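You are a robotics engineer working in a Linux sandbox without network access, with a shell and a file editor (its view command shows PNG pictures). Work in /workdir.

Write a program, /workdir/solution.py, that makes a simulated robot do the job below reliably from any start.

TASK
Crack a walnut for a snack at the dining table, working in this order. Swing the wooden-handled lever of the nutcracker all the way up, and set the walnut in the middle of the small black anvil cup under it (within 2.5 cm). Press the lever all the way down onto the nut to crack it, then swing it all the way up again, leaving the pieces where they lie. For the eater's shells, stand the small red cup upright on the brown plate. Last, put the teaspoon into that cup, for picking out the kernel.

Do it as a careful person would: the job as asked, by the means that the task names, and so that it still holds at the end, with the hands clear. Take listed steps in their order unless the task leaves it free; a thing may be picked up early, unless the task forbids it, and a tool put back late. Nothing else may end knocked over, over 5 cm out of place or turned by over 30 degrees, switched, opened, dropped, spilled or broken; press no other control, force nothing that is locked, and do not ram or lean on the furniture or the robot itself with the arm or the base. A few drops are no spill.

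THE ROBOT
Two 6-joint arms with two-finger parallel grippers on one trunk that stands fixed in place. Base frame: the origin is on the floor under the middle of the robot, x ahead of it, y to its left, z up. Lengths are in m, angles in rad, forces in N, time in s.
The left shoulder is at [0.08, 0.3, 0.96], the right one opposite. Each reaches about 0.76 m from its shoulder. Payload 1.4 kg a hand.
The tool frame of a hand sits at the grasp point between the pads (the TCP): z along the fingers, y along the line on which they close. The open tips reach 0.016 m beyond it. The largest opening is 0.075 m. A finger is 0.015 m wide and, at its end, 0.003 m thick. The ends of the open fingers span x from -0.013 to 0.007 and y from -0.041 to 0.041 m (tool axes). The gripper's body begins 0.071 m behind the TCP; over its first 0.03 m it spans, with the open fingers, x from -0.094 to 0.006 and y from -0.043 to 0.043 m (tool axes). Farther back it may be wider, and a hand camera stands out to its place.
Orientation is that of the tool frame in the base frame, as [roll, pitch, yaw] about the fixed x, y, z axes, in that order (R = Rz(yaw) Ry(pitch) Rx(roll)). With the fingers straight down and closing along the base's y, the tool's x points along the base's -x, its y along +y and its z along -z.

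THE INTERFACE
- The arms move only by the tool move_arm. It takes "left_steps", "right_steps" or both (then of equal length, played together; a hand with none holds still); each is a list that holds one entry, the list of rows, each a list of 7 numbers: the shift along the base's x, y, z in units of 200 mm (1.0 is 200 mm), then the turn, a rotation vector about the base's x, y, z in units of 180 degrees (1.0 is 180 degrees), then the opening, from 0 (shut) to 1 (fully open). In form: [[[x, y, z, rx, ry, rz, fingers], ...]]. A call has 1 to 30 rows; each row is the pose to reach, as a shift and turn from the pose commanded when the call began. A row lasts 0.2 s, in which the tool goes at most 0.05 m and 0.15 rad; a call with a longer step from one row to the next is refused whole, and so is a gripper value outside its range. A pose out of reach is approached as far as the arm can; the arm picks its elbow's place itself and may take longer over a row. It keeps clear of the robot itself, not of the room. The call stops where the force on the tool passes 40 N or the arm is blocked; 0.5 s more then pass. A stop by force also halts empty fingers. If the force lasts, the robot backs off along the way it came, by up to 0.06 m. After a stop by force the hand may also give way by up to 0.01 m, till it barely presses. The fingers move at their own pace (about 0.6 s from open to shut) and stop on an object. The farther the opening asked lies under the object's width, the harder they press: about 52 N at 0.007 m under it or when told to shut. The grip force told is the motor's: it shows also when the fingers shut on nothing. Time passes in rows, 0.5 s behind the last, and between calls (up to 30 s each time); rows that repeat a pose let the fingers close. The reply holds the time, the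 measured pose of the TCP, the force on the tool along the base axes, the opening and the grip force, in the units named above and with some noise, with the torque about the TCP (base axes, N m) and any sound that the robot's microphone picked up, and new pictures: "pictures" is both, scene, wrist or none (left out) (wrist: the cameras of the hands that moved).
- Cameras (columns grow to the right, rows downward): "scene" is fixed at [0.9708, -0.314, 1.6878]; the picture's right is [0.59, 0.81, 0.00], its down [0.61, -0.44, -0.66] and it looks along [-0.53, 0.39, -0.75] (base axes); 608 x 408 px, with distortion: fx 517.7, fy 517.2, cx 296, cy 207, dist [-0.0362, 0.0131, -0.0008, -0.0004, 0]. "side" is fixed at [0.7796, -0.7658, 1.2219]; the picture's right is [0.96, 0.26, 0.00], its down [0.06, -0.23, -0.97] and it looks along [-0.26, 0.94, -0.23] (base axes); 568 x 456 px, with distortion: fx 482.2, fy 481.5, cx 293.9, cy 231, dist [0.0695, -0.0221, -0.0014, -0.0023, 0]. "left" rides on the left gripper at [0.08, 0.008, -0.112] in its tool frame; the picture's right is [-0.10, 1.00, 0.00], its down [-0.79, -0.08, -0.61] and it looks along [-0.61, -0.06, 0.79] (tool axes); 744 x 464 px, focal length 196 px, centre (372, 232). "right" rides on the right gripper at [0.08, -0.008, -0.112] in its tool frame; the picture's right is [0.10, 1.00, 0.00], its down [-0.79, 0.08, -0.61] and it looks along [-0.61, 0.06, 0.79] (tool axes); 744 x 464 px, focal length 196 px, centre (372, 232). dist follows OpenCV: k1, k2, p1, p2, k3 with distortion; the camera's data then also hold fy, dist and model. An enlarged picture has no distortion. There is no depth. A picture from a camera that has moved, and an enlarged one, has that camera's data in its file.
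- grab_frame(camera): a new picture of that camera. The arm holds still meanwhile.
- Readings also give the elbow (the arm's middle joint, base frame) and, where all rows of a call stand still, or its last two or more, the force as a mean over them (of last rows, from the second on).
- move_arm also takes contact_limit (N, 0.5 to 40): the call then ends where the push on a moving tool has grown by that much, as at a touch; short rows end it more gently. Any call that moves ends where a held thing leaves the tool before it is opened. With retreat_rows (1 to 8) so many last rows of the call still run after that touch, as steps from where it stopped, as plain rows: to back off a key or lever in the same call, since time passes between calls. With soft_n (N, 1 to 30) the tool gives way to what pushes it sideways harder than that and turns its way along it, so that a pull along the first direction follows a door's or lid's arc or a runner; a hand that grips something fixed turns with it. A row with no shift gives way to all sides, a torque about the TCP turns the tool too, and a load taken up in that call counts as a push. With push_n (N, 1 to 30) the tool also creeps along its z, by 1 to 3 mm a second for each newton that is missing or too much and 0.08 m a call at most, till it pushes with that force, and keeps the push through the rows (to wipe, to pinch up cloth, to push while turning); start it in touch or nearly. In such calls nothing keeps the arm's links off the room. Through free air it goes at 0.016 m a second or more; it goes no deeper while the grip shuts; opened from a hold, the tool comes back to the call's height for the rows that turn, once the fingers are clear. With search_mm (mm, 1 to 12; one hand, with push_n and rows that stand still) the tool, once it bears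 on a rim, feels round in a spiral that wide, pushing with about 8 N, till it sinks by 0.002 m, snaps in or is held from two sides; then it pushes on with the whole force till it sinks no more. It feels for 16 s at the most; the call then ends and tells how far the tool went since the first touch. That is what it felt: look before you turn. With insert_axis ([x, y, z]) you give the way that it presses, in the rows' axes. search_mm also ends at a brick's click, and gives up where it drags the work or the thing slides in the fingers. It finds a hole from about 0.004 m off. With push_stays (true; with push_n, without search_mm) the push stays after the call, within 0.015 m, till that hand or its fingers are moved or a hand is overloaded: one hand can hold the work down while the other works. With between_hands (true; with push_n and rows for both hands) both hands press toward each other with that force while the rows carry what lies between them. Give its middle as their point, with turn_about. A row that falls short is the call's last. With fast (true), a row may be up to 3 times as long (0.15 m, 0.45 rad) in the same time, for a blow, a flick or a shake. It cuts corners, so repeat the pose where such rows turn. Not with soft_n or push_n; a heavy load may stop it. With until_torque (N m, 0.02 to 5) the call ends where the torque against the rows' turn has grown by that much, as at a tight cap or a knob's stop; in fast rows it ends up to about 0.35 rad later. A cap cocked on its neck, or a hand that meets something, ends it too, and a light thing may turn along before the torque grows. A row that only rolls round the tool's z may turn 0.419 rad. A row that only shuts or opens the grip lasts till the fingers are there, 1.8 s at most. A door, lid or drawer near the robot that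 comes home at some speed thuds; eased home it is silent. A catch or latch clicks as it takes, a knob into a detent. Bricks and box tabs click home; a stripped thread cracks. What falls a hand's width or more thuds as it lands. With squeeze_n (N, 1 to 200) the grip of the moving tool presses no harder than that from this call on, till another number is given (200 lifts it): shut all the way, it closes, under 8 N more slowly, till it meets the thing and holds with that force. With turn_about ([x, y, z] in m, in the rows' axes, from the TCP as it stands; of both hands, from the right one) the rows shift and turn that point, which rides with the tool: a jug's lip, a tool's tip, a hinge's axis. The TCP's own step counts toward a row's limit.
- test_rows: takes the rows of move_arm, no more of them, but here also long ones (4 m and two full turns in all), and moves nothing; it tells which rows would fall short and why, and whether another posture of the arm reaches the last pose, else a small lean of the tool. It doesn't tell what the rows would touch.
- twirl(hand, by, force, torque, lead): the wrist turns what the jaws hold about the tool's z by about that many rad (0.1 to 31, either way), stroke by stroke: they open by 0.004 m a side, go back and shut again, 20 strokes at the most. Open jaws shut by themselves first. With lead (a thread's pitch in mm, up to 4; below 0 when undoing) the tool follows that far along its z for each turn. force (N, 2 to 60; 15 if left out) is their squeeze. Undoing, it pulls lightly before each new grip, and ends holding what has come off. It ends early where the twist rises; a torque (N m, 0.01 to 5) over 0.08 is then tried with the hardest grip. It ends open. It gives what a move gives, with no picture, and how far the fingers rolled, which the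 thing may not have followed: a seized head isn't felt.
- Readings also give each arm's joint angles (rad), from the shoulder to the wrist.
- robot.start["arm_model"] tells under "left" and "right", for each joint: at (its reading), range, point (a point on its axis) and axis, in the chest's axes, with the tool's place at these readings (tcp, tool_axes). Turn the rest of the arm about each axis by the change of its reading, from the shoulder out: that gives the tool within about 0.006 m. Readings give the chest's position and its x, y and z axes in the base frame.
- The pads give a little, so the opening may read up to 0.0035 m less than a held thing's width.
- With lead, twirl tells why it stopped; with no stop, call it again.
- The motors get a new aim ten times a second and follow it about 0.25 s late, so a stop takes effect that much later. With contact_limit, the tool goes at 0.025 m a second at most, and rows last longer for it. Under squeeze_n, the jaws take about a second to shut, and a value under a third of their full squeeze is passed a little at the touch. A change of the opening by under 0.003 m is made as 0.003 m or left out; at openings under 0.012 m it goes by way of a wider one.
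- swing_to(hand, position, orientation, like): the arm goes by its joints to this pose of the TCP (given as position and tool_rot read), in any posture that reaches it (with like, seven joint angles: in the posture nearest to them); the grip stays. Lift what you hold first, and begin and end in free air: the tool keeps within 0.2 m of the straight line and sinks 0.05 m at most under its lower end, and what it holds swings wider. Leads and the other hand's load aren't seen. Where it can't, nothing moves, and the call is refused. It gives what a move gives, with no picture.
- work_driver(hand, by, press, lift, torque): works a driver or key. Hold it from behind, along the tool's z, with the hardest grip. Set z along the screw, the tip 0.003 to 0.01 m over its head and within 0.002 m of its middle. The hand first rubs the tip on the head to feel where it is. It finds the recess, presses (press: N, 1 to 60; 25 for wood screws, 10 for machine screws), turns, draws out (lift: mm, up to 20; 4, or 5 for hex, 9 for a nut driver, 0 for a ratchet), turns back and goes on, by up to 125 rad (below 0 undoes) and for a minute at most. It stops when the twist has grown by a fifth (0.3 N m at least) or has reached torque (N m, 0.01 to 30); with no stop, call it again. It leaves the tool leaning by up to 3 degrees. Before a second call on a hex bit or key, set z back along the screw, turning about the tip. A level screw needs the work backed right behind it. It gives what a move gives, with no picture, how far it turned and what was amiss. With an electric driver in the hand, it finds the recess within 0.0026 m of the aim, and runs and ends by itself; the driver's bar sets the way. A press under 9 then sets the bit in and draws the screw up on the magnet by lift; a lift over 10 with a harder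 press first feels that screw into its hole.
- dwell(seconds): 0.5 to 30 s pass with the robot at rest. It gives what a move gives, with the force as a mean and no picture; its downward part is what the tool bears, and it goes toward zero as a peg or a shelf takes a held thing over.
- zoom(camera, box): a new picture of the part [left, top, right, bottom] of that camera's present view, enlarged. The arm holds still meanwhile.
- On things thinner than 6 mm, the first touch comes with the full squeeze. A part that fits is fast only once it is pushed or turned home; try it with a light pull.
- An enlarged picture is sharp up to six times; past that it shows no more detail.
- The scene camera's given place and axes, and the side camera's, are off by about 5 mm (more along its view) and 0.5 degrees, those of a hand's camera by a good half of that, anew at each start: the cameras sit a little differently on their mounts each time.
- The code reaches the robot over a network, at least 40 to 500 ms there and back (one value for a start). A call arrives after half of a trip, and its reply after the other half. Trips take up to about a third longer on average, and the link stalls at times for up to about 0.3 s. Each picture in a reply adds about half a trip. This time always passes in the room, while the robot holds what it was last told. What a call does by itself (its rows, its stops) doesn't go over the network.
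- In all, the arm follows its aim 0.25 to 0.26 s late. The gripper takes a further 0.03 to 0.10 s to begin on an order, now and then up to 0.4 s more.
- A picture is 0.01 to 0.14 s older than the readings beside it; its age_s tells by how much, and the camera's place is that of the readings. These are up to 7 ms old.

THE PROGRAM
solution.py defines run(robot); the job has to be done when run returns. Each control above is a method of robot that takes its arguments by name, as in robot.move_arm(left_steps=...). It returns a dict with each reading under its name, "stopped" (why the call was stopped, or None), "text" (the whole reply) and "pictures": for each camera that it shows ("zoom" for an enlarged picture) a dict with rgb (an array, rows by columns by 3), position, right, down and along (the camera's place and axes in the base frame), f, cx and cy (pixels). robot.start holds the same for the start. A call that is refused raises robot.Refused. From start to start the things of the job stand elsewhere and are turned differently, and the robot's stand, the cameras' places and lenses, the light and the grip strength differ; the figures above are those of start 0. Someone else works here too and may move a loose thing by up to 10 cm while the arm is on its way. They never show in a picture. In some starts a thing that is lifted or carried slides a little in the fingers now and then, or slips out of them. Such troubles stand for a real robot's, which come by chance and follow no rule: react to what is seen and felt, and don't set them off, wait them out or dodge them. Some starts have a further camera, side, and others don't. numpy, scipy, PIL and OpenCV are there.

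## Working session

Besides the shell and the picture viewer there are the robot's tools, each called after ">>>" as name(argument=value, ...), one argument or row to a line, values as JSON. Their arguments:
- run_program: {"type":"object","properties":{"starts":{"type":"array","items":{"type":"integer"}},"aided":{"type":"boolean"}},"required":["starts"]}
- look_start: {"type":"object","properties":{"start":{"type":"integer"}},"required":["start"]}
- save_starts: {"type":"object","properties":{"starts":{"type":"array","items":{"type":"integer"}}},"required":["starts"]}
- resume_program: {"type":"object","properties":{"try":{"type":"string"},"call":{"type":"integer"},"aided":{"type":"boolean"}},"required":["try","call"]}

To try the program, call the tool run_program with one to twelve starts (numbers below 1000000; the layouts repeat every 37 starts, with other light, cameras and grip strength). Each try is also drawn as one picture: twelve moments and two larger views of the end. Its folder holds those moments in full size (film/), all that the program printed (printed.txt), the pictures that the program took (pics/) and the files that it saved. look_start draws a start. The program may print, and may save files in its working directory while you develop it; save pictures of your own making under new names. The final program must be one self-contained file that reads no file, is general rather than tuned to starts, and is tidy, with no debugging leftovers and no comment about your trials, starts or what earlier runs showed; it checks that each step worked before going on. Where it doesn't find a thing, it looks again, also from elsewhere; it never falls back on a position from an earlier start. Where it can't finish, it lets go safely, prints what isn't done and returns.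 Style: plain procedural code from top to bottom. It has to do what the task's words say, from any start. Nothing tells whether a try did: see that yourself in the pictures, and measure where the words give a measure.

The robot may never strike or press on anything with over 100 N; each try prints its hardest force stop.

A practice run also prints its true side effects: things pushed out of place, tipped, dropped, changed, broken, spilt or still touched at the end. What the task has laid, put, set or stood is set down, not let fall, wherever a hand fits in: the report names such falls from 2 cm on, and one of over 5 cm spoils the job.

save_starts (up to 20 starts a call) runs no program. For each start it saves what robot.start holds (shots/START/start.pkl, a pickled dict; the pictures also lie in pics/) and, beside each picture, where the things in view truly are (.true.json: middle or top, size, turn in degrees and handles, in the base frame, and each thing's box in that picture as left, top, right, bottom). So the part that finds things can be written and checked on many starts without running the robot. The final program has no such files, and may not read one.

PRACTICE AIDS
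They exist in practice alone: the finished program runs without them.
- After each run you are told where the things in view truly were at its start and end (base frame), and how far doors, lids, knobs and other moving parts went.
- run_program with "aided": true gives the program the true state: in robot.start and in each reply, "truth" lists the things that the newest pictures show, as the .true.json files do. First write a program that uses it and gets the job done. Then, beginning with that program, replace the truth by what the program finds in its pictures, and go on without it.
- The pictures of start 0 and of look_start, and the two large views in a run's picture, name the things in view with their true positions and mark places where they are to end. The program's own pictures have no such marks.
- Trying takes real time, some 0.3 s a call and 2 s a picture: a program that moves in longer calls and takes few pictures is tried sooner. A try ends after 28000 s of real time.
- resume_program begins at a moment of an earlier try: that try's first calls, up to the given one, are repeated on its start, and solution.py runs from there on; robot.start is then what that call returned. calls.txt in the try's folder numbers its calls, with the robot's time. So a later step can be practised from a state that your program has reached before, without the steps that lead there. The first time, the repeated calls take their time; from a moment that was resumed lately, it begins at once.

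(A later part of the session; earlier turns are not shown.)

View /tmp/m.png

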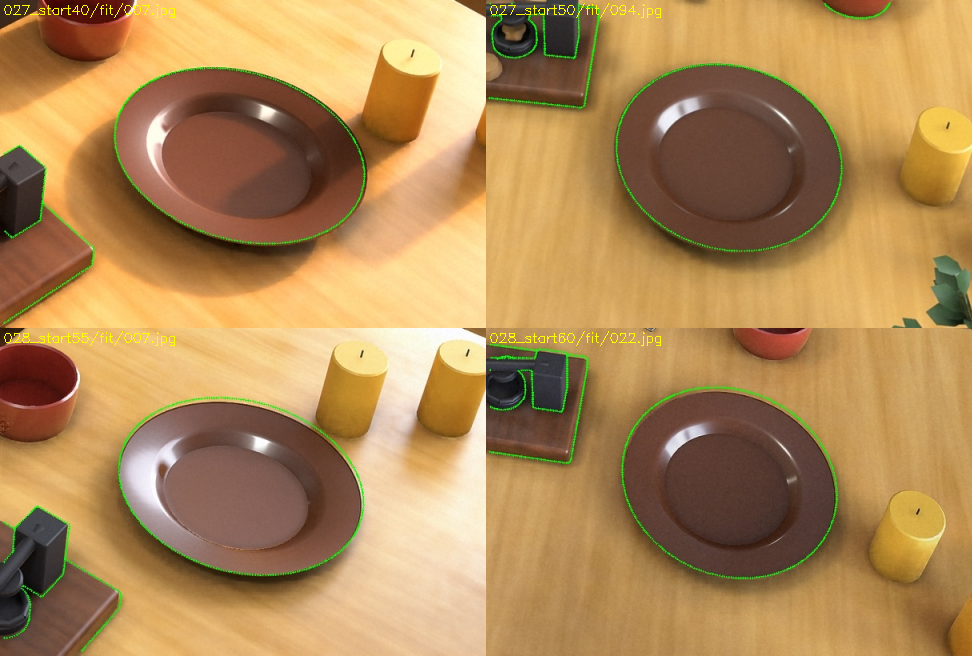

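```bash
cd /workdir; ls dev; wc -l dev/p*.py dev/dbg.py; cat dev/build.sh; cat dev/p1.py
```

```text
__pycache__
build.sh
bx.sh
dbg.py
det.py
det_scene0.pkl
det_scene20.pkl
dims.pkl
dims.py
ed.py
f2.py
fake.py
fing.py
hy.py
jo.py
lib.py
lk.py
lk.sh
lkc.py
logrobot.py
m.jpg
m2.jpg
mont.py
o.txt
o1.txt
o2.txt
old
ov.py
p1.py
p1_c.txt
p2.py
p2t.py
p3.py
p4.py
p5.py
plan0.py
plan1.py
pr.py
sim.py
st.py
stiff.py
t.py
t2.py
t3.py
tab.py
tr.py
v0.py
wr.pkl
wr.py
x1.py
x2.py
x3.py
x4.py
  383 dev/p1.py
  159 dev/p2.py
    4 dev/p2t.py
  276 dev/p3.py
  162 dev/p4.py
  225 dev/p5.py
    7 dev/plan0.py
   13 dev/plan1.py
   15 dev/pr.py
   67 dev/dbg.py
 1311 total
cd /workdir/dev; cat p1.py p3.py p4.py p2.py p5.py dbg.py > ../solution.py
cat p1.py p3.py p4.py p2.py p5.py | grep -v '#D$' > ../final.py
python -m py_compile ../solution.py ../final.py
"""Crack a walnut, stand the red cup on the plate and put the teaspoon into it.

Every thing is modelled as a few convex solids. Their outlines, fitted to the
edges in a picture, tell where the things are and, in a hand's picture, how far
that hand truly is from its reading. The same solids serve to choose grips and
ways that touch nothing. Poses are 4 x 4 matrices in the base frame.
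"""
import itertools
from collections import namedtuple
from contextlib import suppress
from copy import copy
from operator import itemgetter
from types import SimpleNamespace

import cv2
import numpy as np
from numpy.linalg import inv, norm
from scipy.spatial import ConvexHull
from scipy.spatial.transform import Rotation

DEG = np.pi / 180
HANDS = ("left", "right")
TABLE_Z = 0.76
WORK_AREA = np.array([[0.25, -0.5], [0.85, 0.7]])
FULL_OPEN = 0.075
ROUNDS = 22  # of looking and then doing the next open step
STIFFNESS = (80, 80, 80, 80, 10, 10, 10)  # of the joints, N m per rad

# The nutcracker, from the middle of its board's underside.
PIVOT = (0, 0.095, 0.074)
ANVIL = (0, 0.047, 0.030)
HANDLE_RADIUS = 0.25  # from the pivot
LEVER_DOWN, LEVER_LEVEL, LEVER_UP = 10 * DEG, -4 * DEG, -75 * DEG
ROUND_HANDLE, ASTRIDE_HANDLE = 0.044, 0.016  # openings of the fingers
CRACKING_FORCE = 60

WALNUT_HEIGHT = 0.0145  # of its middle, when it lies
PLATE_FLOOR = 0.006
CUP_FLOOR, CUP_HEIGHT, CUP_WALL_RADIUS = 0.007, 0.045, 0.039
SPOON_TIP = (0.07, 0, 0.005)

# How far a thing may be from where it was seen: mm along, and degrees about, its own axes.
UNITS = np.repeat([0.001, DEG], 3)
SPREADS = {name: UNITS * spread for name, spread in {
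    "nutcracker": (4, 4, 0, 0, 0, 4), "lever": (0, 0, 0, 2, 0, 0), "plate": (4, 4, 0, 0, 0, 0),
    "cup": (4, 4, 0, 0, 0, 0), "spoon": (4, 4, 0, 0, 0, 5), "walnut": (4, 4, 0, 0, 0, 30)}.items()}

Solid = namedtuple("Solid", "shade corners planes hollow")
first = itemgetter(0)


class Setback(Exception):
    """Something did not go as planned."""


# ---------------------------------------------------------------- geometry

def shift(x=0.0, y=0.0, z=0.0):
    pose = np.eye(4)
    pose[:3, 3] = x, y, z
    return pose


def turn(x=0.0, y=0.0, z=0.0):
    """The turn by a rotation vector."""
    pose = np.eye(4)
    pose[:3, :3] = cv2.Rodrigues(np.array([x, y, z], float))[0]
    return pose


def carry(pose, points):
    """Points given in the frame of a pose, in the frame outside it."""
    return np.asarray(points) @ pose[:3, :3].T + pose[:3, 3]


def nudged(pose, change):
    """A pose shifted along, and turned on the spot about, the base's axes."""
    return shift(*pose[:3, 3] + change[:3]) @ turn(*change[3:]) @ shift(*-pose[:3, 3]) @ pose


def difference(start, end):
    """The change that nudges one pose into another."""
    rotation = Rotation.from_matrix(end[:3, :3] @ start[:3, :3].T)
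    return np.append(end[:3, 3] - start[:3, 3], rotation.as_rotvec())


def raised(pose, height):
    return shift(z=height) @ pose


def backed_off(pose, distance):
    return pose @ shift(z=-distance)


def heading(pose):
    return np.arctan2(pose[1, 0], pose[0, 0])


def solid(shade, corners, hollow=False):
    """A convex solid; a hollow one is open at the top."""
    planes = np.unique(ConvexHull(corners).equations.round(6), axis=0)
    return Solid(shade, np.asarray(corners), planes, hollow)


def lathe(profile, sides=28):
    """Corners of a body turned about z from (radius, height) pairs."""
    angles = np.arange(sides) * 2 * np.pi / sides
    return np.array([(r * np.cos(a), r * np.sin(a), z) for r, z in profile for a in angles])


def block(low, high, bevel=0.001):
    signs = np.array(list(itertools.product((-1, 1), repeat=3)))
    half = np.subtract(high, low) / 2
    return np.vstack([signs * (half - bevel * (1 - axis)) for axis in np.eye(3)]) + low + half


def bar(radius, start, end):
    """Corners of a round bar along -y."""
    return carry(turn(x=90 * DEG), lathe([(radius, start), (radius, end)], 14))


def hand_shape(opening):
    """The fingers and the gripper's body as its own camera sees them."""
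    finger = np.array([
        (0.0065, 0, 0.0145), (0.0065, 0.002, 0.0145), (-0.009, 0, 0.013),
        (0.0065, 0.006, -0.018), (-0.067, 0, -0.064), (0.0065, 0, -0.07),
        (0.0065, 0.022, -0.057), (0.0065, 0.022, -0.07)]) + (0, opening / 2, 0)
    solids = [solid("grey", piece * (1, side, 1))
              for side in (-1, 1) for piece in (finger[:6], finger[3:])]
    return solids + [solid(None, block((-0.094, -0.07, -0.11), (0.008, 0.07, -0.064))),
                     solid(None, block((-0.08, -0.04, -0.2), (-0.008, 0.04, -0.11)))]


BALL = lathe([(np.cos(a), np.sin(a)) for a in np.linspace(-1.35, 1.35, 9)], 16)
SHAPES = {
    "nutcracker": [
        solid("brown", block((-0.06, -0.125, 0), (0.06, 0.125, 0.02), 0.0025)),
        solid("lit brown", block((-0.0565, -0.1237, 0.019), (0.0587, 0.1237, 0.02), 0.0003)),
        solid("black", block((-0.015, 0.08, 0.02), (0.015, 0.11, 0.078))),
        solid("black", lathe([(0.022, -0.0098), (0.022, 0.003), (0.02, 0.005)]) + ANVIL)],
    "lever": [
        solid("black", bar(0.006, 0, 0.2)),
        solid("black", lathe([(0.014, -0.011), (0.014, -0.005)], 14) + (0, -0.048, 0)),
        solid("wood", bar(0.0113, 0.2, 0.279))],
    "plate": [solid("glaze", lathe([(0.056, 0), (0.0995, 0.021), (0.0995, 0.023)], 48), True)],
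    "cup": [solid("red", lathe([(0.039, 0), (0.044, 0.022), (0.045, CUP_HEIGHT)]), True)],
    "walnut": [solid("shell", BALL * (0.019, 0.0158, 0.0155))],
    "spoon": [
        solid("steel", lathe([(0.6, 0.001), (1, 0.0062)], 20) * (0.0212, 0.014, 1) + (0.0485, 0, 0)),
        solid("steel", [(x, side * y, z - depth) for side in (-1, 1) for depth in (0, 0.002)
                        for x, y, z in ((0.028, 0.002, 0.006), (-0.07, 0.0043, 0.003))])],
}


def corners_of(name, pose):
    return carry(pose, np.vstack([part.corners for part in SHAPES[name]]))


def lever_pose(nutcracker, angle):
    return nutcracker @ shift(*PIVOT) @ turn(x=angle)


def lever_angle(things):
    return np.arctan2(things["lever"][2, 1], things["lever"][2, 2])


def leaning_spoon(yaw, slope, roll):
    """The spoon's pose in the cup's frame when its tip is on the floor, at the wall."""
    return (turn(z=yaw) @ shift(0.028, 0, CUP_FLOOR + 0.002)
            @ turn(y=slope) @ turn(x=roll) @ inv(shift(*SPOON_TIP)))


def lying_at(things, name, spots):
    """Where a thing is when it lies at these x and y: on the table, the plate or the nutcracker."""
    points = np.column_stack([spots, np.full(len(spots), TABLE_Z + WALNUT_HEIGHT * (name == "walnut"))])
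    if name in ("cup", "spoon", "walnut"):
        radius = norm(spots - things["plate"][:2, 3], axis=1)
        local = carry(inv(things["nutcracker"]), points)[:, :2]
        points[:, 2] += np.interp(radius, (0.057, 0.068, 0.1), (PLATE_FLOOR, 0.017, 0.024), right=0)
        points[:, 2] += 0.02 * np.all(abs(local) < (0.06, 0.125), axis=1)
        points[:, 2] += 0.01 * (norm(local - ANVIL[:2], axis=1) < 0.02)
    return points


# ------------------------------------------------------ outlines in pictures

def make_view(picture):
    """A picture's camera, its Lab colours and their slopes."""
    lab = cv2.cvtColor(picture["rgb"].astype(np.float32) / 255, cv2.COLOR_RGB2Lab)
    pose = shift(*picture["position"])
    axes = np.column_stack([picture[axis] for axis in ("right", "down", "along")])
    pose[:3, :3] = Rotation.from_matrix(axes).as_matrix()
    return SimpleNamespace(pose=pose, f=picture["f"], size=np.array(lab.shape[1::-1]),
                           centre=np.array([picture["cx"], picture["cy"]]) - 0.5,
                           lab=lab, slopes=colour_slopes(lab, 0.8))


def colour_slopes(lab, blur):
    smooth = cv2.GaussianBlur(lab, (0, 0), blur)
    return cv2.Sobel(smooth, -1, 1, 0) * blur / 8, cv2.Sobel(smooth, -1, 0, 1) * blur / 8


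def project(view, points):
    local = carry(inv(view.pose), points)
    return local[..., :2] / np.maximum(local[..., 2:], 1e-3) * view.f + view.centre


def pixels_per_metre(view, points):
    return view.f / np.maximum(carry(inv(view.pose), points)[..., 2], 0.02)


def read_pixels(image, pixels):
    """The image at a table (rows by columns by 2) of places; zero outside it."""
    return cv2.remap(image, pixels.astype(np.float32), None, cv2.INTER_LINEAR)


def edge_strength(slope_x, slope_y, normals):
    """How much faster the colour changes along the normals than across them."""
    nx, ny = normals[..., :1], normals[..., 1:]
    along = norm(slope_x * nx + slope_y * ny, axis=-1)
    across = norm(slope_x * ny - slope_y * nx, axis=-1)
    return along, np.maximum(along - 1.5 * across, 0) / (along + 1.5)


def ray_entry(part, eye, points):
    """Where rays meet a solid, as shares of the way to the points; inf if they miss."""
    rate = (points - eye) @ part.planes[:, :3].T + 1e-12
    share = -(part.planes[:, :3] @ eye + part.planes[:, 3]) / rate
    inward = np.where(rate < 0, share, 0)
    enter, leave = inward.max(axis=1), np.where(rate > 0, share, np.inf).min(axis=1)
    through_opening = part.hollow & (part.planes[inward.argmax(axis=1), 2] > 0.99)
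    return np.where(enter < leave, np.where(through_opening, leave, enter), np.inf)


def silhouette(view, corners):
    """Points along a convex solid's outline, and its outward normals in the picture."""
    depth = carry(inv(view.pose), corners)[:, 2:] - 0.01
    ahead = depth[:, 0] > 0
    if not ahead.any():
        return np.zeros((0, 3)), np.zeros((0, 2))
    share = depth[ahead, None] / (depth[ahead, None] - depth[~ahead])
    cut = corners[ahead, None] * (1 - share) + corners[~ahead] * share
    corners = np.vstack([corners[ahead], cut.reshape(-1, 3)])
    pixels = project(view, corners)
    ring = cv2.convexHull(pixels.astype(np.float32), returnPoints=False)[:, 0]
    ring = np.append(ring, ring[0])
    run = np.append(0, np.cumsum(norm(np.diff(corners[ring], axis=0), axis=1)))
    step = max(0.002, 2 / pixels_per_metre(view, corners.mean(axis=0)))
    at = np.arange(step / 2, run[-1], step)
    points = np.column_stack([np.interp(at, run, axis) for axis in corners[ring].T])
    normals = np.diff(pixels[ring], axis=0)[np.searchsorted(run, at) - 1, ::-1] * (1, -1)
    return points, normals / norm(normals, axis=1, keepdims=True)


def outline(view, names, poses, shapes):
    """The points and normals of some things' outlines that show among the other things."""
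    all_points, all_normals = [np.zeros((0, 3))], [np.zeros((0, 2))]
    for name, part in [(name, part) for name in names for part in shapes[name] if part.shade]:
        points, normals = silhouette(view, carry(poses[name], part.corners))
        pixels = project(view, points)
        shown = np.all((pixels > 4) & (pixels < view.size - 5), axis=1)
        points, normals = points[shown], normals[shown]
        beside = points + normals @ view.pose[:3, :2].T * 2 / pixels_per_metre(view, points)[:, None]
        shown = np.ones(len(points), bool)
        for owner, pose in poses.items():
            eye, ends = carry(inv(pose), view.pose[:3, 3]), carry(inv(pose), beside)
            for other in shapes[owner]:
                if other is not part:
                    entry = ray_entry(other, eye, ends)
                    shown &= np.isinf(entry) if other.shade == part.shade else entry > 1 - 5 / view.f
        all_points.append(points[shown])
        all_normals.append(normals[shown])
    return np.vstack(all_points), np.vstack(all_normals)


def nearest_edges(view, points, normals, window):
    """For each outline point: pixels to the likeliest edge along its normal, and a weight."""
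    steps = np.linspace(-1, 1, 33) * (window[:, None] + 1)
    pixels = project(view, points)[:, None] + steps[..., None] * normals[:, None]
    slopes = [read_pixels(slope, pixels) for slope in view.slopes]
    along, clarity = edge_strength(*slopes, normals[:, None])
    peak = (along >= np.roll(along, 1, axis=1)) & (along > np.roll(along, -1, axis=1))
    peak[:, [0, -1]] = False
    merit = peak * clarity * along ** 0.3 * np.exp(-0.6 * (steps / window[:, None]) ** 2)
    best = np.arange(len(points)), merit.argmax(axis=1)
    return steps[best], np.clip(4 * clarity[best] - 0.6, 0, 1) * peak[best]


def fit(view, poses, spreads, windows=(5, 3, 2), shapes=SHAPES, riders=()):
    """Moves things, each within its spread along and about its own axes, onto their edges.

    With riders, the first of them carries the camera and the others with it.
    Changes poses and view in place. Gives, for each thing, the share of its
    shown outline that lies on an edge, and the number of points shown.
    """
    names = list(spreads)
    spread = np.concatenate([spreads[name] for name in names]) + 1e-7
    moved = np.zeros(len(spread))
    for window in windows:
        rows, support = [], {}
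        for name in poses:
            points, normals = outline(view, [name], poses, shapes)
            support[name] = 0.0, 0
            if name in riders[:1] or not len(points):
                continue
            scale = pixels_per_metre(view, points)
            unit = np.maximum(1, 0.0008 * scale)
            gap, weight = nearest_edges(view, points, normals, window * unit)
            support[name] = np.mean(weight * (abs(gap) < 1.3 * unit)), len(points)
            off_axis = np.sum(normals * (project(view, points) - view.centre), axis=1) / view.f
            push = np.column_stack([normals, -off_axis]) @ view.pose[:3, :3].T * (scale / unit)[:, None]
            slope = np.zeros((len(points), len(names), 6))
            for index, mover in enumerate(names):
                sign = (mover == name) - (mover in riders[:1] and name not in riders)
                local = sign * push @ poses[mover][:3, :3]
                slope[:, index] = np.hstack([local, np.cross(carry(inv(poses[mover]), points), local)])
            rows.append((slope.reshape(len(points), -1), gap / unit, weight))
        if not rows:
            break
        slope, gap, weight = (np.concatenate(column) for column in zip(*rows))
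        step = np.zeros(len(spread))
        for tolerance in np.geomspace(window, 1, 6):
            trusted = slope.T * weight / (1 + ((slope @ step - gap) / tolerance) ** 2) ** 2 / 4
            step = np.linalg.solve(trusted @ slope + np.diag(spread ** -2),
                                   trusted @ gap - moved / spread ** 2)
        moved += step
        for name, change in zip(names, step.reshape(-1, 6)):
            motion = poses[name] @ shift(*change[:3]) @ turn(*change[3:]) @ inv(poses[name])
            move_along(view, poses, motion, riders if name in riders[:1] else [name], name in riders[:1])
    return support


def move_along(view, poses, motion, names, with_camera):
    for name in names:
        poses[name] = motion @ poses[name]
    if with_camera:
        view.pose = motion @ view.pose


def edge_maps(view, reach):
    """For twelve directions, how clear an edge lies within reach of each pixel."""
    slopes = colour_slopes(view.lab, max(0.8, reach / 3))
    spot = cv2.getStructuringElement(cv2.MORPH_ELLIPSE, (2 * int(reach + 0.6) + 1,) * 2)
    edges = np.array([cv2.dilate(edge_strength(*slopes, np.float32([np.cos(a), np.sin(a)]))[1], spot)
                      for a in np.arange(12) * 15 * DEG])
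    edges[:, [0, -1]] = edges[:, :, [0, -1]] = 0
    return edges


def edge_scores(view, edges, points, normals, motions):
    """How well an outline lies on edges after each of many motions."""
    few = np.linspace(0, len(points) - 1, 64).astype(int)
    lanes = np.round(np.arctan2(normals[few, 1], normals[few, 0]) / (15 * DEG)).astype(int) % 12
    pixels = project(view, points[few] @ motions[:, :3, :3].transpose(0, 2, 1) + motions[:, None, :3, 3])
    pixels = np.clip(pixels + 0.5, 0, view.size - 1).astype(int)
    return edges[lanes, pixels[..., 1], pixels[..., 0]].mean(axis=1)


def align(view, poses, mover, spread, watched, shapes=SHAPES, riders=()):
    """Fits one thing that may be far off, from the guesses that best suit the watched outlines."""
    with_camera = mover in riders[:1]
    points, normals = outline(view, watched, poses, shapes)
    if not len(points):
        return
    draws = np.random.default_rng(0).normal(size=(15000, 6)) * np.sign(spread)
    draws[0] = 0
    motions = np.tile(np.eye(4), (len(draws), 1, 1))
    motions[:, :3, 3] = (draws * spread)[:, :3]
    motions[:, :3, :3] = Rotation.from_rotvec((draws * spread)[:, 3:]).as_matrix()
    motions = poses[mover] @ motions @ inv(poses[mover])
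    scores = edge_scores(view, edge_maps(view, 3), points, normals, motions)
    trials = []
    for index in [0, *np.argsort(-scores)[:6]]:
        trial_view, trial = copy(view), dict(poses)
        motion = inv(motions[index]) if with_camera else motions[index]
        move_along(trial_view, trial, motion, riders if with_camera else [mover], with_camera)
        support = fit(trial_view, trial, {mover: spread}, (7, 4, 3, 2), shapes, riders)
        shares, counts = np.transpose([support[name] for name in watched])
        strayed = norm(difference(np.eye(4), inv(poses[mover]) @ trial[mover]) / np.maximum(spread, UNITS))
        merit = shares @ counts / max(counts.sum(), 0.8 * len(points)) - 0.012 * strayed
        trials.append((merit, trial_view.pose, trial))
    _, view.pose, best = max(trials, key=first)
    poses.update(best)
```

```bash
cd /workdir; cat dev/p3.py
```

```text
# ------------------------------------------------------------------ the arms

def tool_turn(yaw, tilt, lean=0.0):
    """Fingers down and headed at yaw, tilted ahead about the closing line, leaning left."""
    return turn(z=yaw) @ turn(x=lean) @ turn(y=np.pi - tilt)


def read_pose(job, hand):
    pose = shift(*job.reading[hand.name + "_position"])
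    pose[:3, :3] = Rotation.from_euler("xyz", job.reading[hand.name + "_tool_rot"]).as_matrix()
    return pose


def true_pose(job, hand):
    return nudged(read_pose(job, hand), hand.error)


def width(job, hand):
    return job.reading[hand.name + "_gripper_width"]


def posture(hand, pose):
    """Azimuth, pitch, swivel and roll for a tool pose, and the angle to spare in the joints."""
    wrist = carry(pose, (-0.044, 0, -0.166)) - (0.06, 0.3 * hand.side, 0.96)
    azimuth = np.arctan2(wrist[1], wrist[0])
    local = turn(z=-azimuth) @ pose
    pitch, swivel = np.arctan2(local[0, 2], -local[2, 2]), np.arcsin(local[1, 2])
    roll = np.arctan2(-local[1, 0], local[1, 1])
    out = norm(wrist[:2]) - 0.02 - 0.074 * np.sin(pitch)
    up = wrist[2] + 0.074 * np.cos(pitch)
    stretch = np.hypot(out, up) / 0.516
    forearm = np.arctan2(out, up) + np.arccos(min(stretch, 1))
    spare = min(6 * (0.985 - stretch), stretch - 0.25, 1.5 - abs(2.9 - pitch - forearm),
                1.3 - abs(swivel), 2.0 - abs(roll))
    return np.array([azimuth, pitch, swivel, roll]), spare


def joints_spare(hand, poses):
    return min(posture(hand, nudged(pose, -hand.error))[1] for pose in poses)


def line(hand, start, end, step):
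    """Poses along a straight line, turning the way that the wrist's joints can."""
    before, after = posture(hand, start)[0], posture(hand, end)[0]
    way = end[:3, 3] - start[:3, 3]
    count = 1 + int(max(norm(way) / step, abs(after - before).sum() / 0.14))
    poses = []
    for share in np.linspace(0, 1, count + 1)[1:]:
        azimuth, pitch, swivel, roll = before + share * (after - before)
        poses.append(shift(*start[:3, 3] + share * way) @ turn(z=azimuth) @ turn(y=-pitch)
                     @ turn(x=swivel) @ turn(z=roll) @ turn(y=np.pi))
    return poses


def aim_where_it_is(job, hand):
    """Makes the commanded pose known again after a call that did not run as told."""
    hand.aim = read_pose(job, hand)
    job.reading = job.robot.swing_to(hand=hand.name, like=job.reading[hand.name + "_joint angles"],
                                     position=job.reading[hand.name + "_position"],
                                     orientation=job.reading[hand.name + "_tool_rot"])


def send(job, hand, aims, **options):
    """Commands poses, as the arm reads them, one a row."""
    for index in range(0, len(aims), 30):
        part = aims[index:index + 30]
        rows = [[*(difference(hand.aim, aim) / np.repeat([0.2, np.pi], 3)).tolist(),
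                 float(min(hand.opening / FULL_OPEN, 1))] for aim in part]
        job.reading = job.robot.move_arm(**{hand.name + "_steps": [rows]}, **options)
        hand.aim, stopped = part[-1], job.reading["stopped"] or ""
        dbg_reply(job, hand)  #D
        if hand.held and ("left the tool" in stopped or width(job, hand) < HANDLING[hand.held].thinnest):
            stopped, hand.held = "the %s slipped out" % hand.held, None
        if job.reading["stopped"] or "out of reach" in job.reading["text"]:
            with suppress(job.robot.Refused):
                aim_where_it_is(job, hand)
        if stopped:
            raise Setback(stopped)


def move(job, hand, stations, step=0.01):
    """Takes the hand through true poses on straight lines."""
    aims = [hand.aim]
    for station in stations:
        aims += line(hand, aims[-1], nudged(station, -hand.error), step)
    send(job, hand, aims[1:])


def settle(job, hand, goal, tolerance=0.0015):
    """Moves to a pose close by and makes up for friction, but does not lean on what it touches."""
    move(job, hand, [goal])
    for gain in (0.9, 1, 1.3, 1.5, 1.5, 0):
        missing = difference(true_pose(job, hand), goal)
        dbg('  settle', missing[:3] * 1e3, missing[3:] / DEG, job.reading[hand.name + '_wrist_force'], level=2)  #D
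        force = job.reading[hand.name + "_wrist_force"]
        if force[2] > 6.5 or -missing[:3] @ force > 10 * norm(missing[:3]):
            dbg('  TOUCH', missing[:3] * 1e3, job.reading[hand.name + '_wrist_force'])  #D
            move(job, hand, [true_pose(job, hand)])
            break
        if not gain or not tolerance < norm(missing[:3]) < 0.025 or norm(missing[3:]) > 0.09:
            break
        send(job, hand, [nudged(hand.aim, gain * missing)] * 2)
    dbg('  settled', difference(true_pose(job, hand), goal)[:3] * 1e3, job.reading[hand.name + '_wrist_force'])  #D
    if norm(missing[:3]) > 0.012:
        raise Setback("the %s hand met something on its way" % hand.name)


def set_fingers(job, hand, opening, squeeze=200):
    hand.opening = opening
    send(job, hand, [hand.aim] * 3, squeeze_n=squeeze)
    dbg('fingers', opening, width(job, hand) * 1e3, job.reading[hand.name + '_finger_force'])  #D


def press_down(job, hand, force, step=0.008, fast=False):
    """Aims each soft joint so far beyond its place that the hand pushes straight down."""
    model, pose = job.robot.start["arm_model"][hand.name], read_pose(job, hand)
    actual = aimed = shift(*job.reading["chest position"])
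    for angle, at, point, axis, stiffness in zip(job.reading[hand.name + "_joint angles"], model["at"],
                                                 np.array(model["point"]), np.array(model["axis"]), STIFFNESS):
        torque = np.cross(pose[:3, 3] - carry(actual, point), (0, 0, -force)) @ actual[:3, :3] @ axis
        actual = actual @ shift(*point) @ turn(*axis * (angle - at)) @ shift(*-point)
        aimed = aimed @ shift(*point) @ turn(*axis * (angle - at + torque / stiffness)) @ shift(*-point)
    aims = line(hand, hand.aim, aimed @ inv(actual) @ pose, step)
    send(job, hand, (aims[2::3] if fast else aims) + aims[-1:] * 2, fast=fast)


# ------------------------------------------------------------ free ways

def hand_balls(opening):
    """Balls (x, y, z, radius) in the tool's frame that cover the hand, its camera and wrist."""
    ribs = np.array([
        (0.005, 0.0015, 0.014, 0.002), (0.003, 0.003, -0.018, 0.003), (-0.004, 0.011, -0.061, 0.011),
        (-0.04, 0.009, -0.063, 0.009), (-0.085, 0.009, -0.066, 0.011), (-0.056, 0.005, -0.047, 0.006),
        (-0.03, 0.003, -0.018, 0.003), (-0.009, 0.0015, 0.013, 0.002), (-0.012, 0.004, -0.024, 0.004),
        (-0.03, 0.009, -0.056, 0.009)]) + (0, opening / 2, 0, 0)
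    finger = np.linspace(ribs[:-1], ribs[1:], 3, endpoint=False).reshape(-1, 4)
    body = [(x, y, -0.082, 0.012)
            for x in (-0.076, -0.052, -0.028, -0.004) for y in (-0.034, -0.011, 0.011, 0.034)]
    behind = [(-0.044, 0, -0.12, 0.035), (-0.044, 0, -0.175, 0.06), (-0.044, 0, -0.24, 0.055),
              (0.086, 0, -0.12, 0.018), (0.045, 0, -0.125, 0.012)]
    return np.vstack([finger, finger * (1, -1, 1, 1), body, behind])


def held_balls(name, grip):
    corners = corners_of(name, grip)[::3]
    return np.column_stack([corners, np.zeros(len(corners))])


def clearance(things, poses, balls, skip=()):
    """The least gap between balls riding on any of these poses and the table or a thing."""
    centres = np.vstack([carry(pose, balls[:, :3]) for pose in poses])
    radii = np.tile(balls[:, 3], len(poses))
    least = 0.05 if "table" in skip else min(0.05, np.min(centres[:, 2] - radii) - TABLE_Z)
    for name, pose in things.items():
        if name in skip:
            continue
        local = carry(inv(pose), centres)
        for part in SHAPES[name]:
            to_box = norm(local - local.clip(part.corners.min(axis=0), part.corners.max(axis=0)), axis=1)
            near = to_box - radii < least
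            if near.any():
                to_planes = (local[near] @ part.planes[:, :3].T + part.planes[:, 3]).max(axis=1)
                least = min(least, np.min(np.maximum(to_planes, to_box[near]) - radii[near]))
    return least


def ways_between(hand, start, goal):
    """Lists of stations to a goal: the straight way, then ways ever farther back and higher up."""
    yield [goal]
    direct = [start, *line(hand, start, goal, 0.02)]
    pairs = itertools.product(*[
        [(back + rise, end[:3, 3] + (-min(back, end[0, 3] - 0.2), 0, rise))
         for back in (0, 0.06, 0.12, 0.2) for rise in (0, 0.012, 0.025, 0.05, 0.09, 0.15)] for end in (start, goal)])
    ranked = [(cost + more + 2 * max(here[2], there[2]), here, there) for (cost, here), (more, there) in pairs]
    for _, *positions in sorted(ranked, key=first):
        for turned in (0, len(direct) // 3):
            yield [shift(*position - pose[:3, 3]) @ pose
                   for position, pose in zip(positions, (direct[turned], direct[-1 - turned]))] + [goal]


def travel(job, hand, goal):
    """Goes to a pose by the lowest and shortest way that keeps clear of everything."""
    start, things = true_pose(job, hand), job.things
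    bodies = [(hand_balls(max(hand.opening, width(job, hand))), 0.025)]
    if hand.held:
        bodies.append((held_balls(hand.held, hand.grip), 0.012))
    wanted = [min(gap, clearance(things, [start, goal], balls) - 0.002) for balls, gap in bodies]
    best, best_way = -np.inf, None
    for way in ways_between(hand, start, goal):
        poses = sum((line(hand, a, b, 0.012) for a, b in zip([start] + way, way)), [])
        if joints_spare(hand, poses) < min(0, joints_spare(hand, [start, goal])) - 0.05:
            continue
        spare = min(clearance(things, poses, balls) - gap for (balls, _), gap in zip(bodies, wanted))
        if spare > best:
            best, best_way = spare, way
        if best >= 0:
            break
    dbg('travel', hand.name, goal[:3, 3] * 1e3, 'way', [w[:3, 3] * 1e3 for w in best_way[:-1]] if best_way else None, best * 1e3)  #D
    if best < -0.012:
        raise Setback("the %s hand has no free way" % hand.name)
    move(job, hand, best_way, 0.012 if hand.held else 0.028)


def park(job):
    """Takes the hands out of the view; a loaded one to where it could put its load down."""
    for hand in job.hands:
        goal = shift(0.2, 0.4 * hand.side, 0.97) @ tool_turn(35 * DEG * hand.side, 0)
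        if hand.held:
            goal = raised(hand.spot @ inv(hand.grip), 0.03)
        if norm(difference(true_pose(job, hand), goal)[:3]) > 0.03:
            travel(job, hand, goal)


# ------------------------------------------------------- looking from a hand

def hand_view(job, hand, picture):
    """The view of a hand's camera, placed where that camera is believed to be."""
    view = make_view(picture)
    view.pose = true_pose(job, hand) @ hand.mount_error @ inv(read_pose(job, hand)) @ view.pose
    return view


def measure_mount(job, hand):
    """Finds how the camera sits on the hand from the outline of the open fingers."""
    picture = job.robot.zoom(camera=hand.name, box=[222, 170, 522, 357])["pictures"]["zoom"]
    pose = true_pose(job, hand)
    poses = {"hand": pose}
    support = fit(hand_view(job, hand, picture), poses, {"hand": [0.004] * 3 + [0] * 3},
                  (8, 6, 4, 2, 2), {"hand": hand_shape(width(job, hand))})
    dbg('mount', hand.name, (inv(poses["hand"]) @ pose)[:3, 3] * 1e3, support)  #D
    if support["hand"][0] > 0.5:
        hand.mount_error = inv(poses["hand"]) @ pose @ hand.mount_error
        hand.mount_known = True


def look(job, hand, target=None):
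    """Measures the hand's true pose, its load and the things round it in a picture from that hand."""
    if not hand.mount_known and width(job, hand) > 0.07:
        measure_mount(job, hand)
    view = hand_view(job, hand, job.robot.grab_frame(camera=hand.name)["pictures"][hand.name])
    poses = dict(job.things)
    spreads = {name: SPREADS[name] for name in poses if name != "nutcracker"}
    spreads["hand"] = np.repeat([0.006, 1.5 * DEG] if hand.error.any() else [0.013, 3 * DEG], 3)
    poses["hand"] = true_pose(job, hand)
    shapes = {**SHAPES, "hand": hand_shape(width(job, hand))}
    riders = ["hand"]
    dbg_state(job, hand, view, poses, target)  #D
    if hand.held:
        riders.append("load")
        poses["load"] = shift(*poses["hand"][:3, 3] - view.pose[:3, 3]) @ view.pose
        seat = inv(poses["load"]) @ poses["hand"] @ hand.grip
        shapes["load"] = [solid(part.shade, carry(seat, part.corners)) for part in SHAPES[hand.held]]
        spreads["load"] = HANDLING[hand.held].play * UNITS
        align(view, poses, "load", spreads["load"], ["load"], shapes, riders)
    marks = [name for name in job.things if name != target or name == "nutcracker"]
    if len(outline(view, marks, poses, shapes)[0]) < 100:
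        marks = list(job.things)
    align(view, poses, "hand", spreads["hand"], marks, shapes, riders)
    if target in spreads:
        align(view, poses, target, 2 * spreads[target], [target], shapes, riders)
    support = fit(view, poses, spreads, (5, 3, 2, 2), shapes, riders)
    error = difference(read_pose(job, hand), poses["hand"])
    dbg('look', hand.name, error[:3] * 1e3, error[3:] / DEG, support)  #D
    dbg_view(job, view, poses, shapes)  #D
    seen = [name for name, (share, count) in support.items() if share > 0.42 and count > 12]
    if target and target not in seen:
        job.missed = target
        raise Setback("the %s is not where it was seen before" % target)
    hand.error = error
    job.things.update({name: poses[name] for name in seen if name not in riders})
    if "load" in seen:
        dbg('  regrip', difference(hand.grip, inv(poses["hand"]) @ poses["load"] @ seat) * np.repeat([1e3, 1 / DEG], 3))  #D
        hand.grip = inv(poses["hand"]) @ poses["load"] @ seat
    return view
```

```bash
cd /workdir; cat dev/p4.py
```

```text
# ------------------------------------------------- choosing grips and places

YAWS = np.arange(0, 360, 15) * DEG

# opening, approach: how wide and how high the fingers stand before they go down;
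# bear_down: how hard the fingertips rest on the table; play: as SPREADS, in the fingers, along the
# camera's axes; base: what the thing goes on; hover, stand_off: how high over its place and
# how far back the hand looks from; release: how far the fingers open to let go.
HANDLING = {
    "walnut": SimpleNamespace(
        opening=0.056, approach=0.042, bear_down=0, squeeze=18, thinnest=0.022, thickest=0.042,
        play=(0, 2, 0, 0, 0, 0), base="nutcracker", hover=0.02, stand_off=0.03, release=0.014),
    "cup": SimpleNamespace(
        opening=0.034, approach=0.045, bear_down=0, squeeze=30, thinnest=0.0015, thickest=0.016,
        play=(2, 4, 2, 6, 3, 3), base="plate", hover=0.028, stand_off=0.008, release=0.02),
    "spoon": SimpleNamespace(
        opening=0.028, approach=0.025, bear_down=4.5, squeeze=30, thinnest=0.001, thickest=0.012,
        play=(0.5, 4, 2, 6, 0, 0), base="cup", hover=0.04, stand_off=0.012, release=0.016),
}


def grips_on(name):
    """(cost, tool pose in the thing's frame) for the ways to take a thing."""
    if name == "walnut":
        return [(0.4 * np.sin(yaw) ** 2 + abs(tilt - 25) / 300,
                 tool_turn(yaw, tilt * DEG) @ shift(0.003, 0, -0.006))
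                for yaw in YAWS for tilt in (-5, 10, 25, 40)]
    if name == "cup":
        return [(abs(tilt - 25) / 150,
                 turn(z=yaw) @ shift(0, side * CUP_WALL_RADIUS, CUP_HEIGHT - 0.013)
                 @ tool_turn(0, tilt * DEG) @ shift(0.005, 0, -0.002))
                for yaw in YAWS for side in (-1, 1) for tilt in range(20, 60, 6)]
    return [(abs(tilt - 10) / 150,
             shift(0.004, 0, 0.007 * abs(np.sin(tilt * DEG)))
             @ tool_turn(yaw, tilt * DEG) @ shift(0.002, 0, -0.016))
            for yaw in (0, np.pi) for tilt in range(-20, 40, 10)]


def places_for(name, grip):
    """(cost, the thing's pose in the frame of what it goes on) for the ways to leave it."""
    if name == "walnut":
        places = [shift(*ANVIL) @ shift(0, 0.001, WALNUT_HEIGHT + 0.001) @ tool_turn(yaw, tilt * DEG)
                  @ shift(*-grip[:3, 3]) @ grip for yaw in YAWS for tilt in (44, 50, 56)]
        return [(abs(place[2, 0]) / 3, place) for place in places]
    if name == "cup":
        return [(10 * back, shift(-back, 0, PLATE_FLOOR) @ turn(z=yaw))
                for yaw in YAWS for back in (0, 0.008)]
    return [((slope - 30) / 50 + abs(roll) / 150, leaning_spoon(yaw, slope * DEG, roll * DEG))
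            for yaw in YAWS for slope in (33, 39, 45) for roll in range(-45, 60, 15)]


def risk(job, hand, name, pose, opening, rise, base=None):
    """The cost of a tool pose, and of the way up from it, for being near a limit or a thing."""
    poses = [pose, raised(pose, rise / 2), raised(pose, rise)]
    (_, _, swivel, roll), spare = posture(hand, nudged(pose, -hand.error))
    if spare < 0 or joints_spare(hand, poses[2:]) < 0:
        return np.inf
    balls = hand_balls(opening)
    tips, wrist = balls[:, 2] > -0.025, balls[:, 2] < -0.09
    gaps = np.array([clearance(job.things, poses, balls[tips], [name, "table", base]) + 0.008,
                     clearance(job.things, poses, balls[~tips & ~wrist], [name, "lever"]) + 0.004,
                     clearance(job.things, poses, balls[wrist], [name]) * 0.7,
                     clearance({"lever": job.things["lever"]}, poses, balls, ["table"])])
    if gaps.min() < 0.004:
        return np.inf
    return 1.5 * max(0, 0.25 - spare) + 0.05 * (swivel ** 2 + roll ** 2) + 50 * np.sum((0.018 - gaps).clip(0))


def place_risk(job, hand, name, grip, place):
    handling = HANDLING[name]
    pose = job.things[handling.base] @ place @ inv(grip)
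    return risk(job, hand, name, pose, handling.thickest + 0.006, handling.hover, handling.base)


def choose_place(job, hand, name, grip, bound=np.inf):
    """The least cost under a bound, and that place, for a thing that sits in the tool at grip."""
    chosen = None
    for cost, place in sorted(places_for(name, grip), key=first):
        if cost < bound:
            cost += place_risk(job, hand, name, grip, place)
        if cost < bound:
            bound, chosen = cost, place
    return bound, chosen


def possible_grips(job, name, hands):
    """(cost, hand, tool pose in the thing's frame) for the grips that it allows where it lies."""
    options = [(cost + risk(job, hand, name, job.things[name] @ tool, HANDLING[name].opening, 0.07), hand, tool)
               for hand in hands for cost, tool in grips_on(name)]
    return sorted([option for option in options if option[0] < np.inf], key=first)


def direct_grip(job, name, hands):
    """The least cost, and the hand and tool pose, of taking a thing and leaving it at its place."""
    best = np.inf, None, None
    for cost, hand, tool in possible_grips(job, name, hands):
        if cost < best[0]:
            more, place = choose_place(job, hand, name, inv(tool), best[0] - cost)
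            if place is not None:
                best = cost + more, hand, tool
    return best


def free_spots(job, name):
    """Poses for a thing on the table between where things first lay, the nearest to it first."""
    pose = job.things[name]
    points = [a + share * (b - a) for a, b in itertools.permutations(job.first_seen.values(), 2) for share in (0.1, 0.36)]
    for point in sorted(points, key=lambda point: norm(point - pose[:2, 3])):
        for yaw in heading(pose) + np.array([0, 40, -40, 80, -80]) * DEG:
            spot = shift(*point, TABLE_Z + WALNUT_HEIGHT * (name == "walnut")) @ turn(z=yaw)
            if clearance(job.things, [spot], held_balls(name, shift(z=0.005)), [name, "table"]) > 0.025:
                yield spot


def choose_grip(job, name, hands):
    """The hand and tool pose to take a thing with, and where that hand can put it down again.

    That is where it lies now or, if no grip there gets it to its place, a spot that allows one.
    """
    cost, hand, tool = direct_grip(job, name, hands)
    dbg('grip', name, hand and hand.name, cost, hand and posture(hand, job.things[name] @ tool)[0] / DEG)  #D
    if cost < np.inf:
        return hand, tool, job.things[name]
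    options, later = possible_grips(job, name, hands), copy(job)
    for spot in free_spots(job, name):
        later.things = {**job.things, name: spot}
        reaching = [(hand, tool, spot) for _, hand, tool in options[:12]
                    if risk(job, hand, name, spot @ tool, HANDLING[name].opening, 0.04) < 0.6]
        if reaching and direct_grip(later, name, job.hands)[0] < 0.75:
            dbg('stopover', name, reaching[0][0].name, spot[:3, 3] * 1e3, heading(spot) / DEG)  #D
            return reaching[0]
    raise Setback("no hand can take the %s to its place" % name)


def on_handle(job, hold, angle):
    """The hand's pose round the handle; it rolls about the handle as the lever rises."""
    share = np.clip((angle - LEVER_LEVEL) / (LEVER_UP - LEVER_LEVEL), 0, 1)
    tilt, lean = hold[0] + (hold[1] - hold[0]) * share * (2 - share)
    return (lever_pose(job.things["nutcracker"], angle) @ shift(y=-HANDLE_RADIUS)
            @ tool_turn(-90 * DEG, tilt, lean) @ shift(z=0.002))


def choose_lever_hold(job, best_lean, highest):
    """The hand, with its tilt and lean at either stop, that best leads the lever up to an angle."""
    balls = hand_balls(ROUND_HANDLE)
    options = []
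    for hand, *changes in itertools.product(
            job.hands, (-15, 0, 15), (-7, 0, 7, 14, 21), (-15, 0, 15, 30), (0, 15, 30)):
        hold = np.add(changes, (0, best_lean, 0, 90)).reshape(2, 2) * DEG
        poses = [on_handle(job, hold, angle) for angle in np.linspace(LEVER_DOWN, highest - 6 * DEG, 7)]
        poses += [backed_off(poses[0], 0.07), backed_off(poses[-1], 0.07)]
        spare = joints_spare(hand, poses)
        if spare > 0:
            gap = clearance(job.things, poses, balls, skip=["lever", "table"])
            options.append((2 * min(spare, 0.2) + 40 * min(gap, 0.01) - np.abs(changes).sum() / 150, hand, hold))
            options[-1] += ((changes, spare, gap),)  #D
    if not options:
        raise Setback("the lever is out of reach")
    dbg('lever hold', max(options, key=first)[1].name, max(options, key=first)[3])  #D
    return max(options, key=first)[1:3]
```

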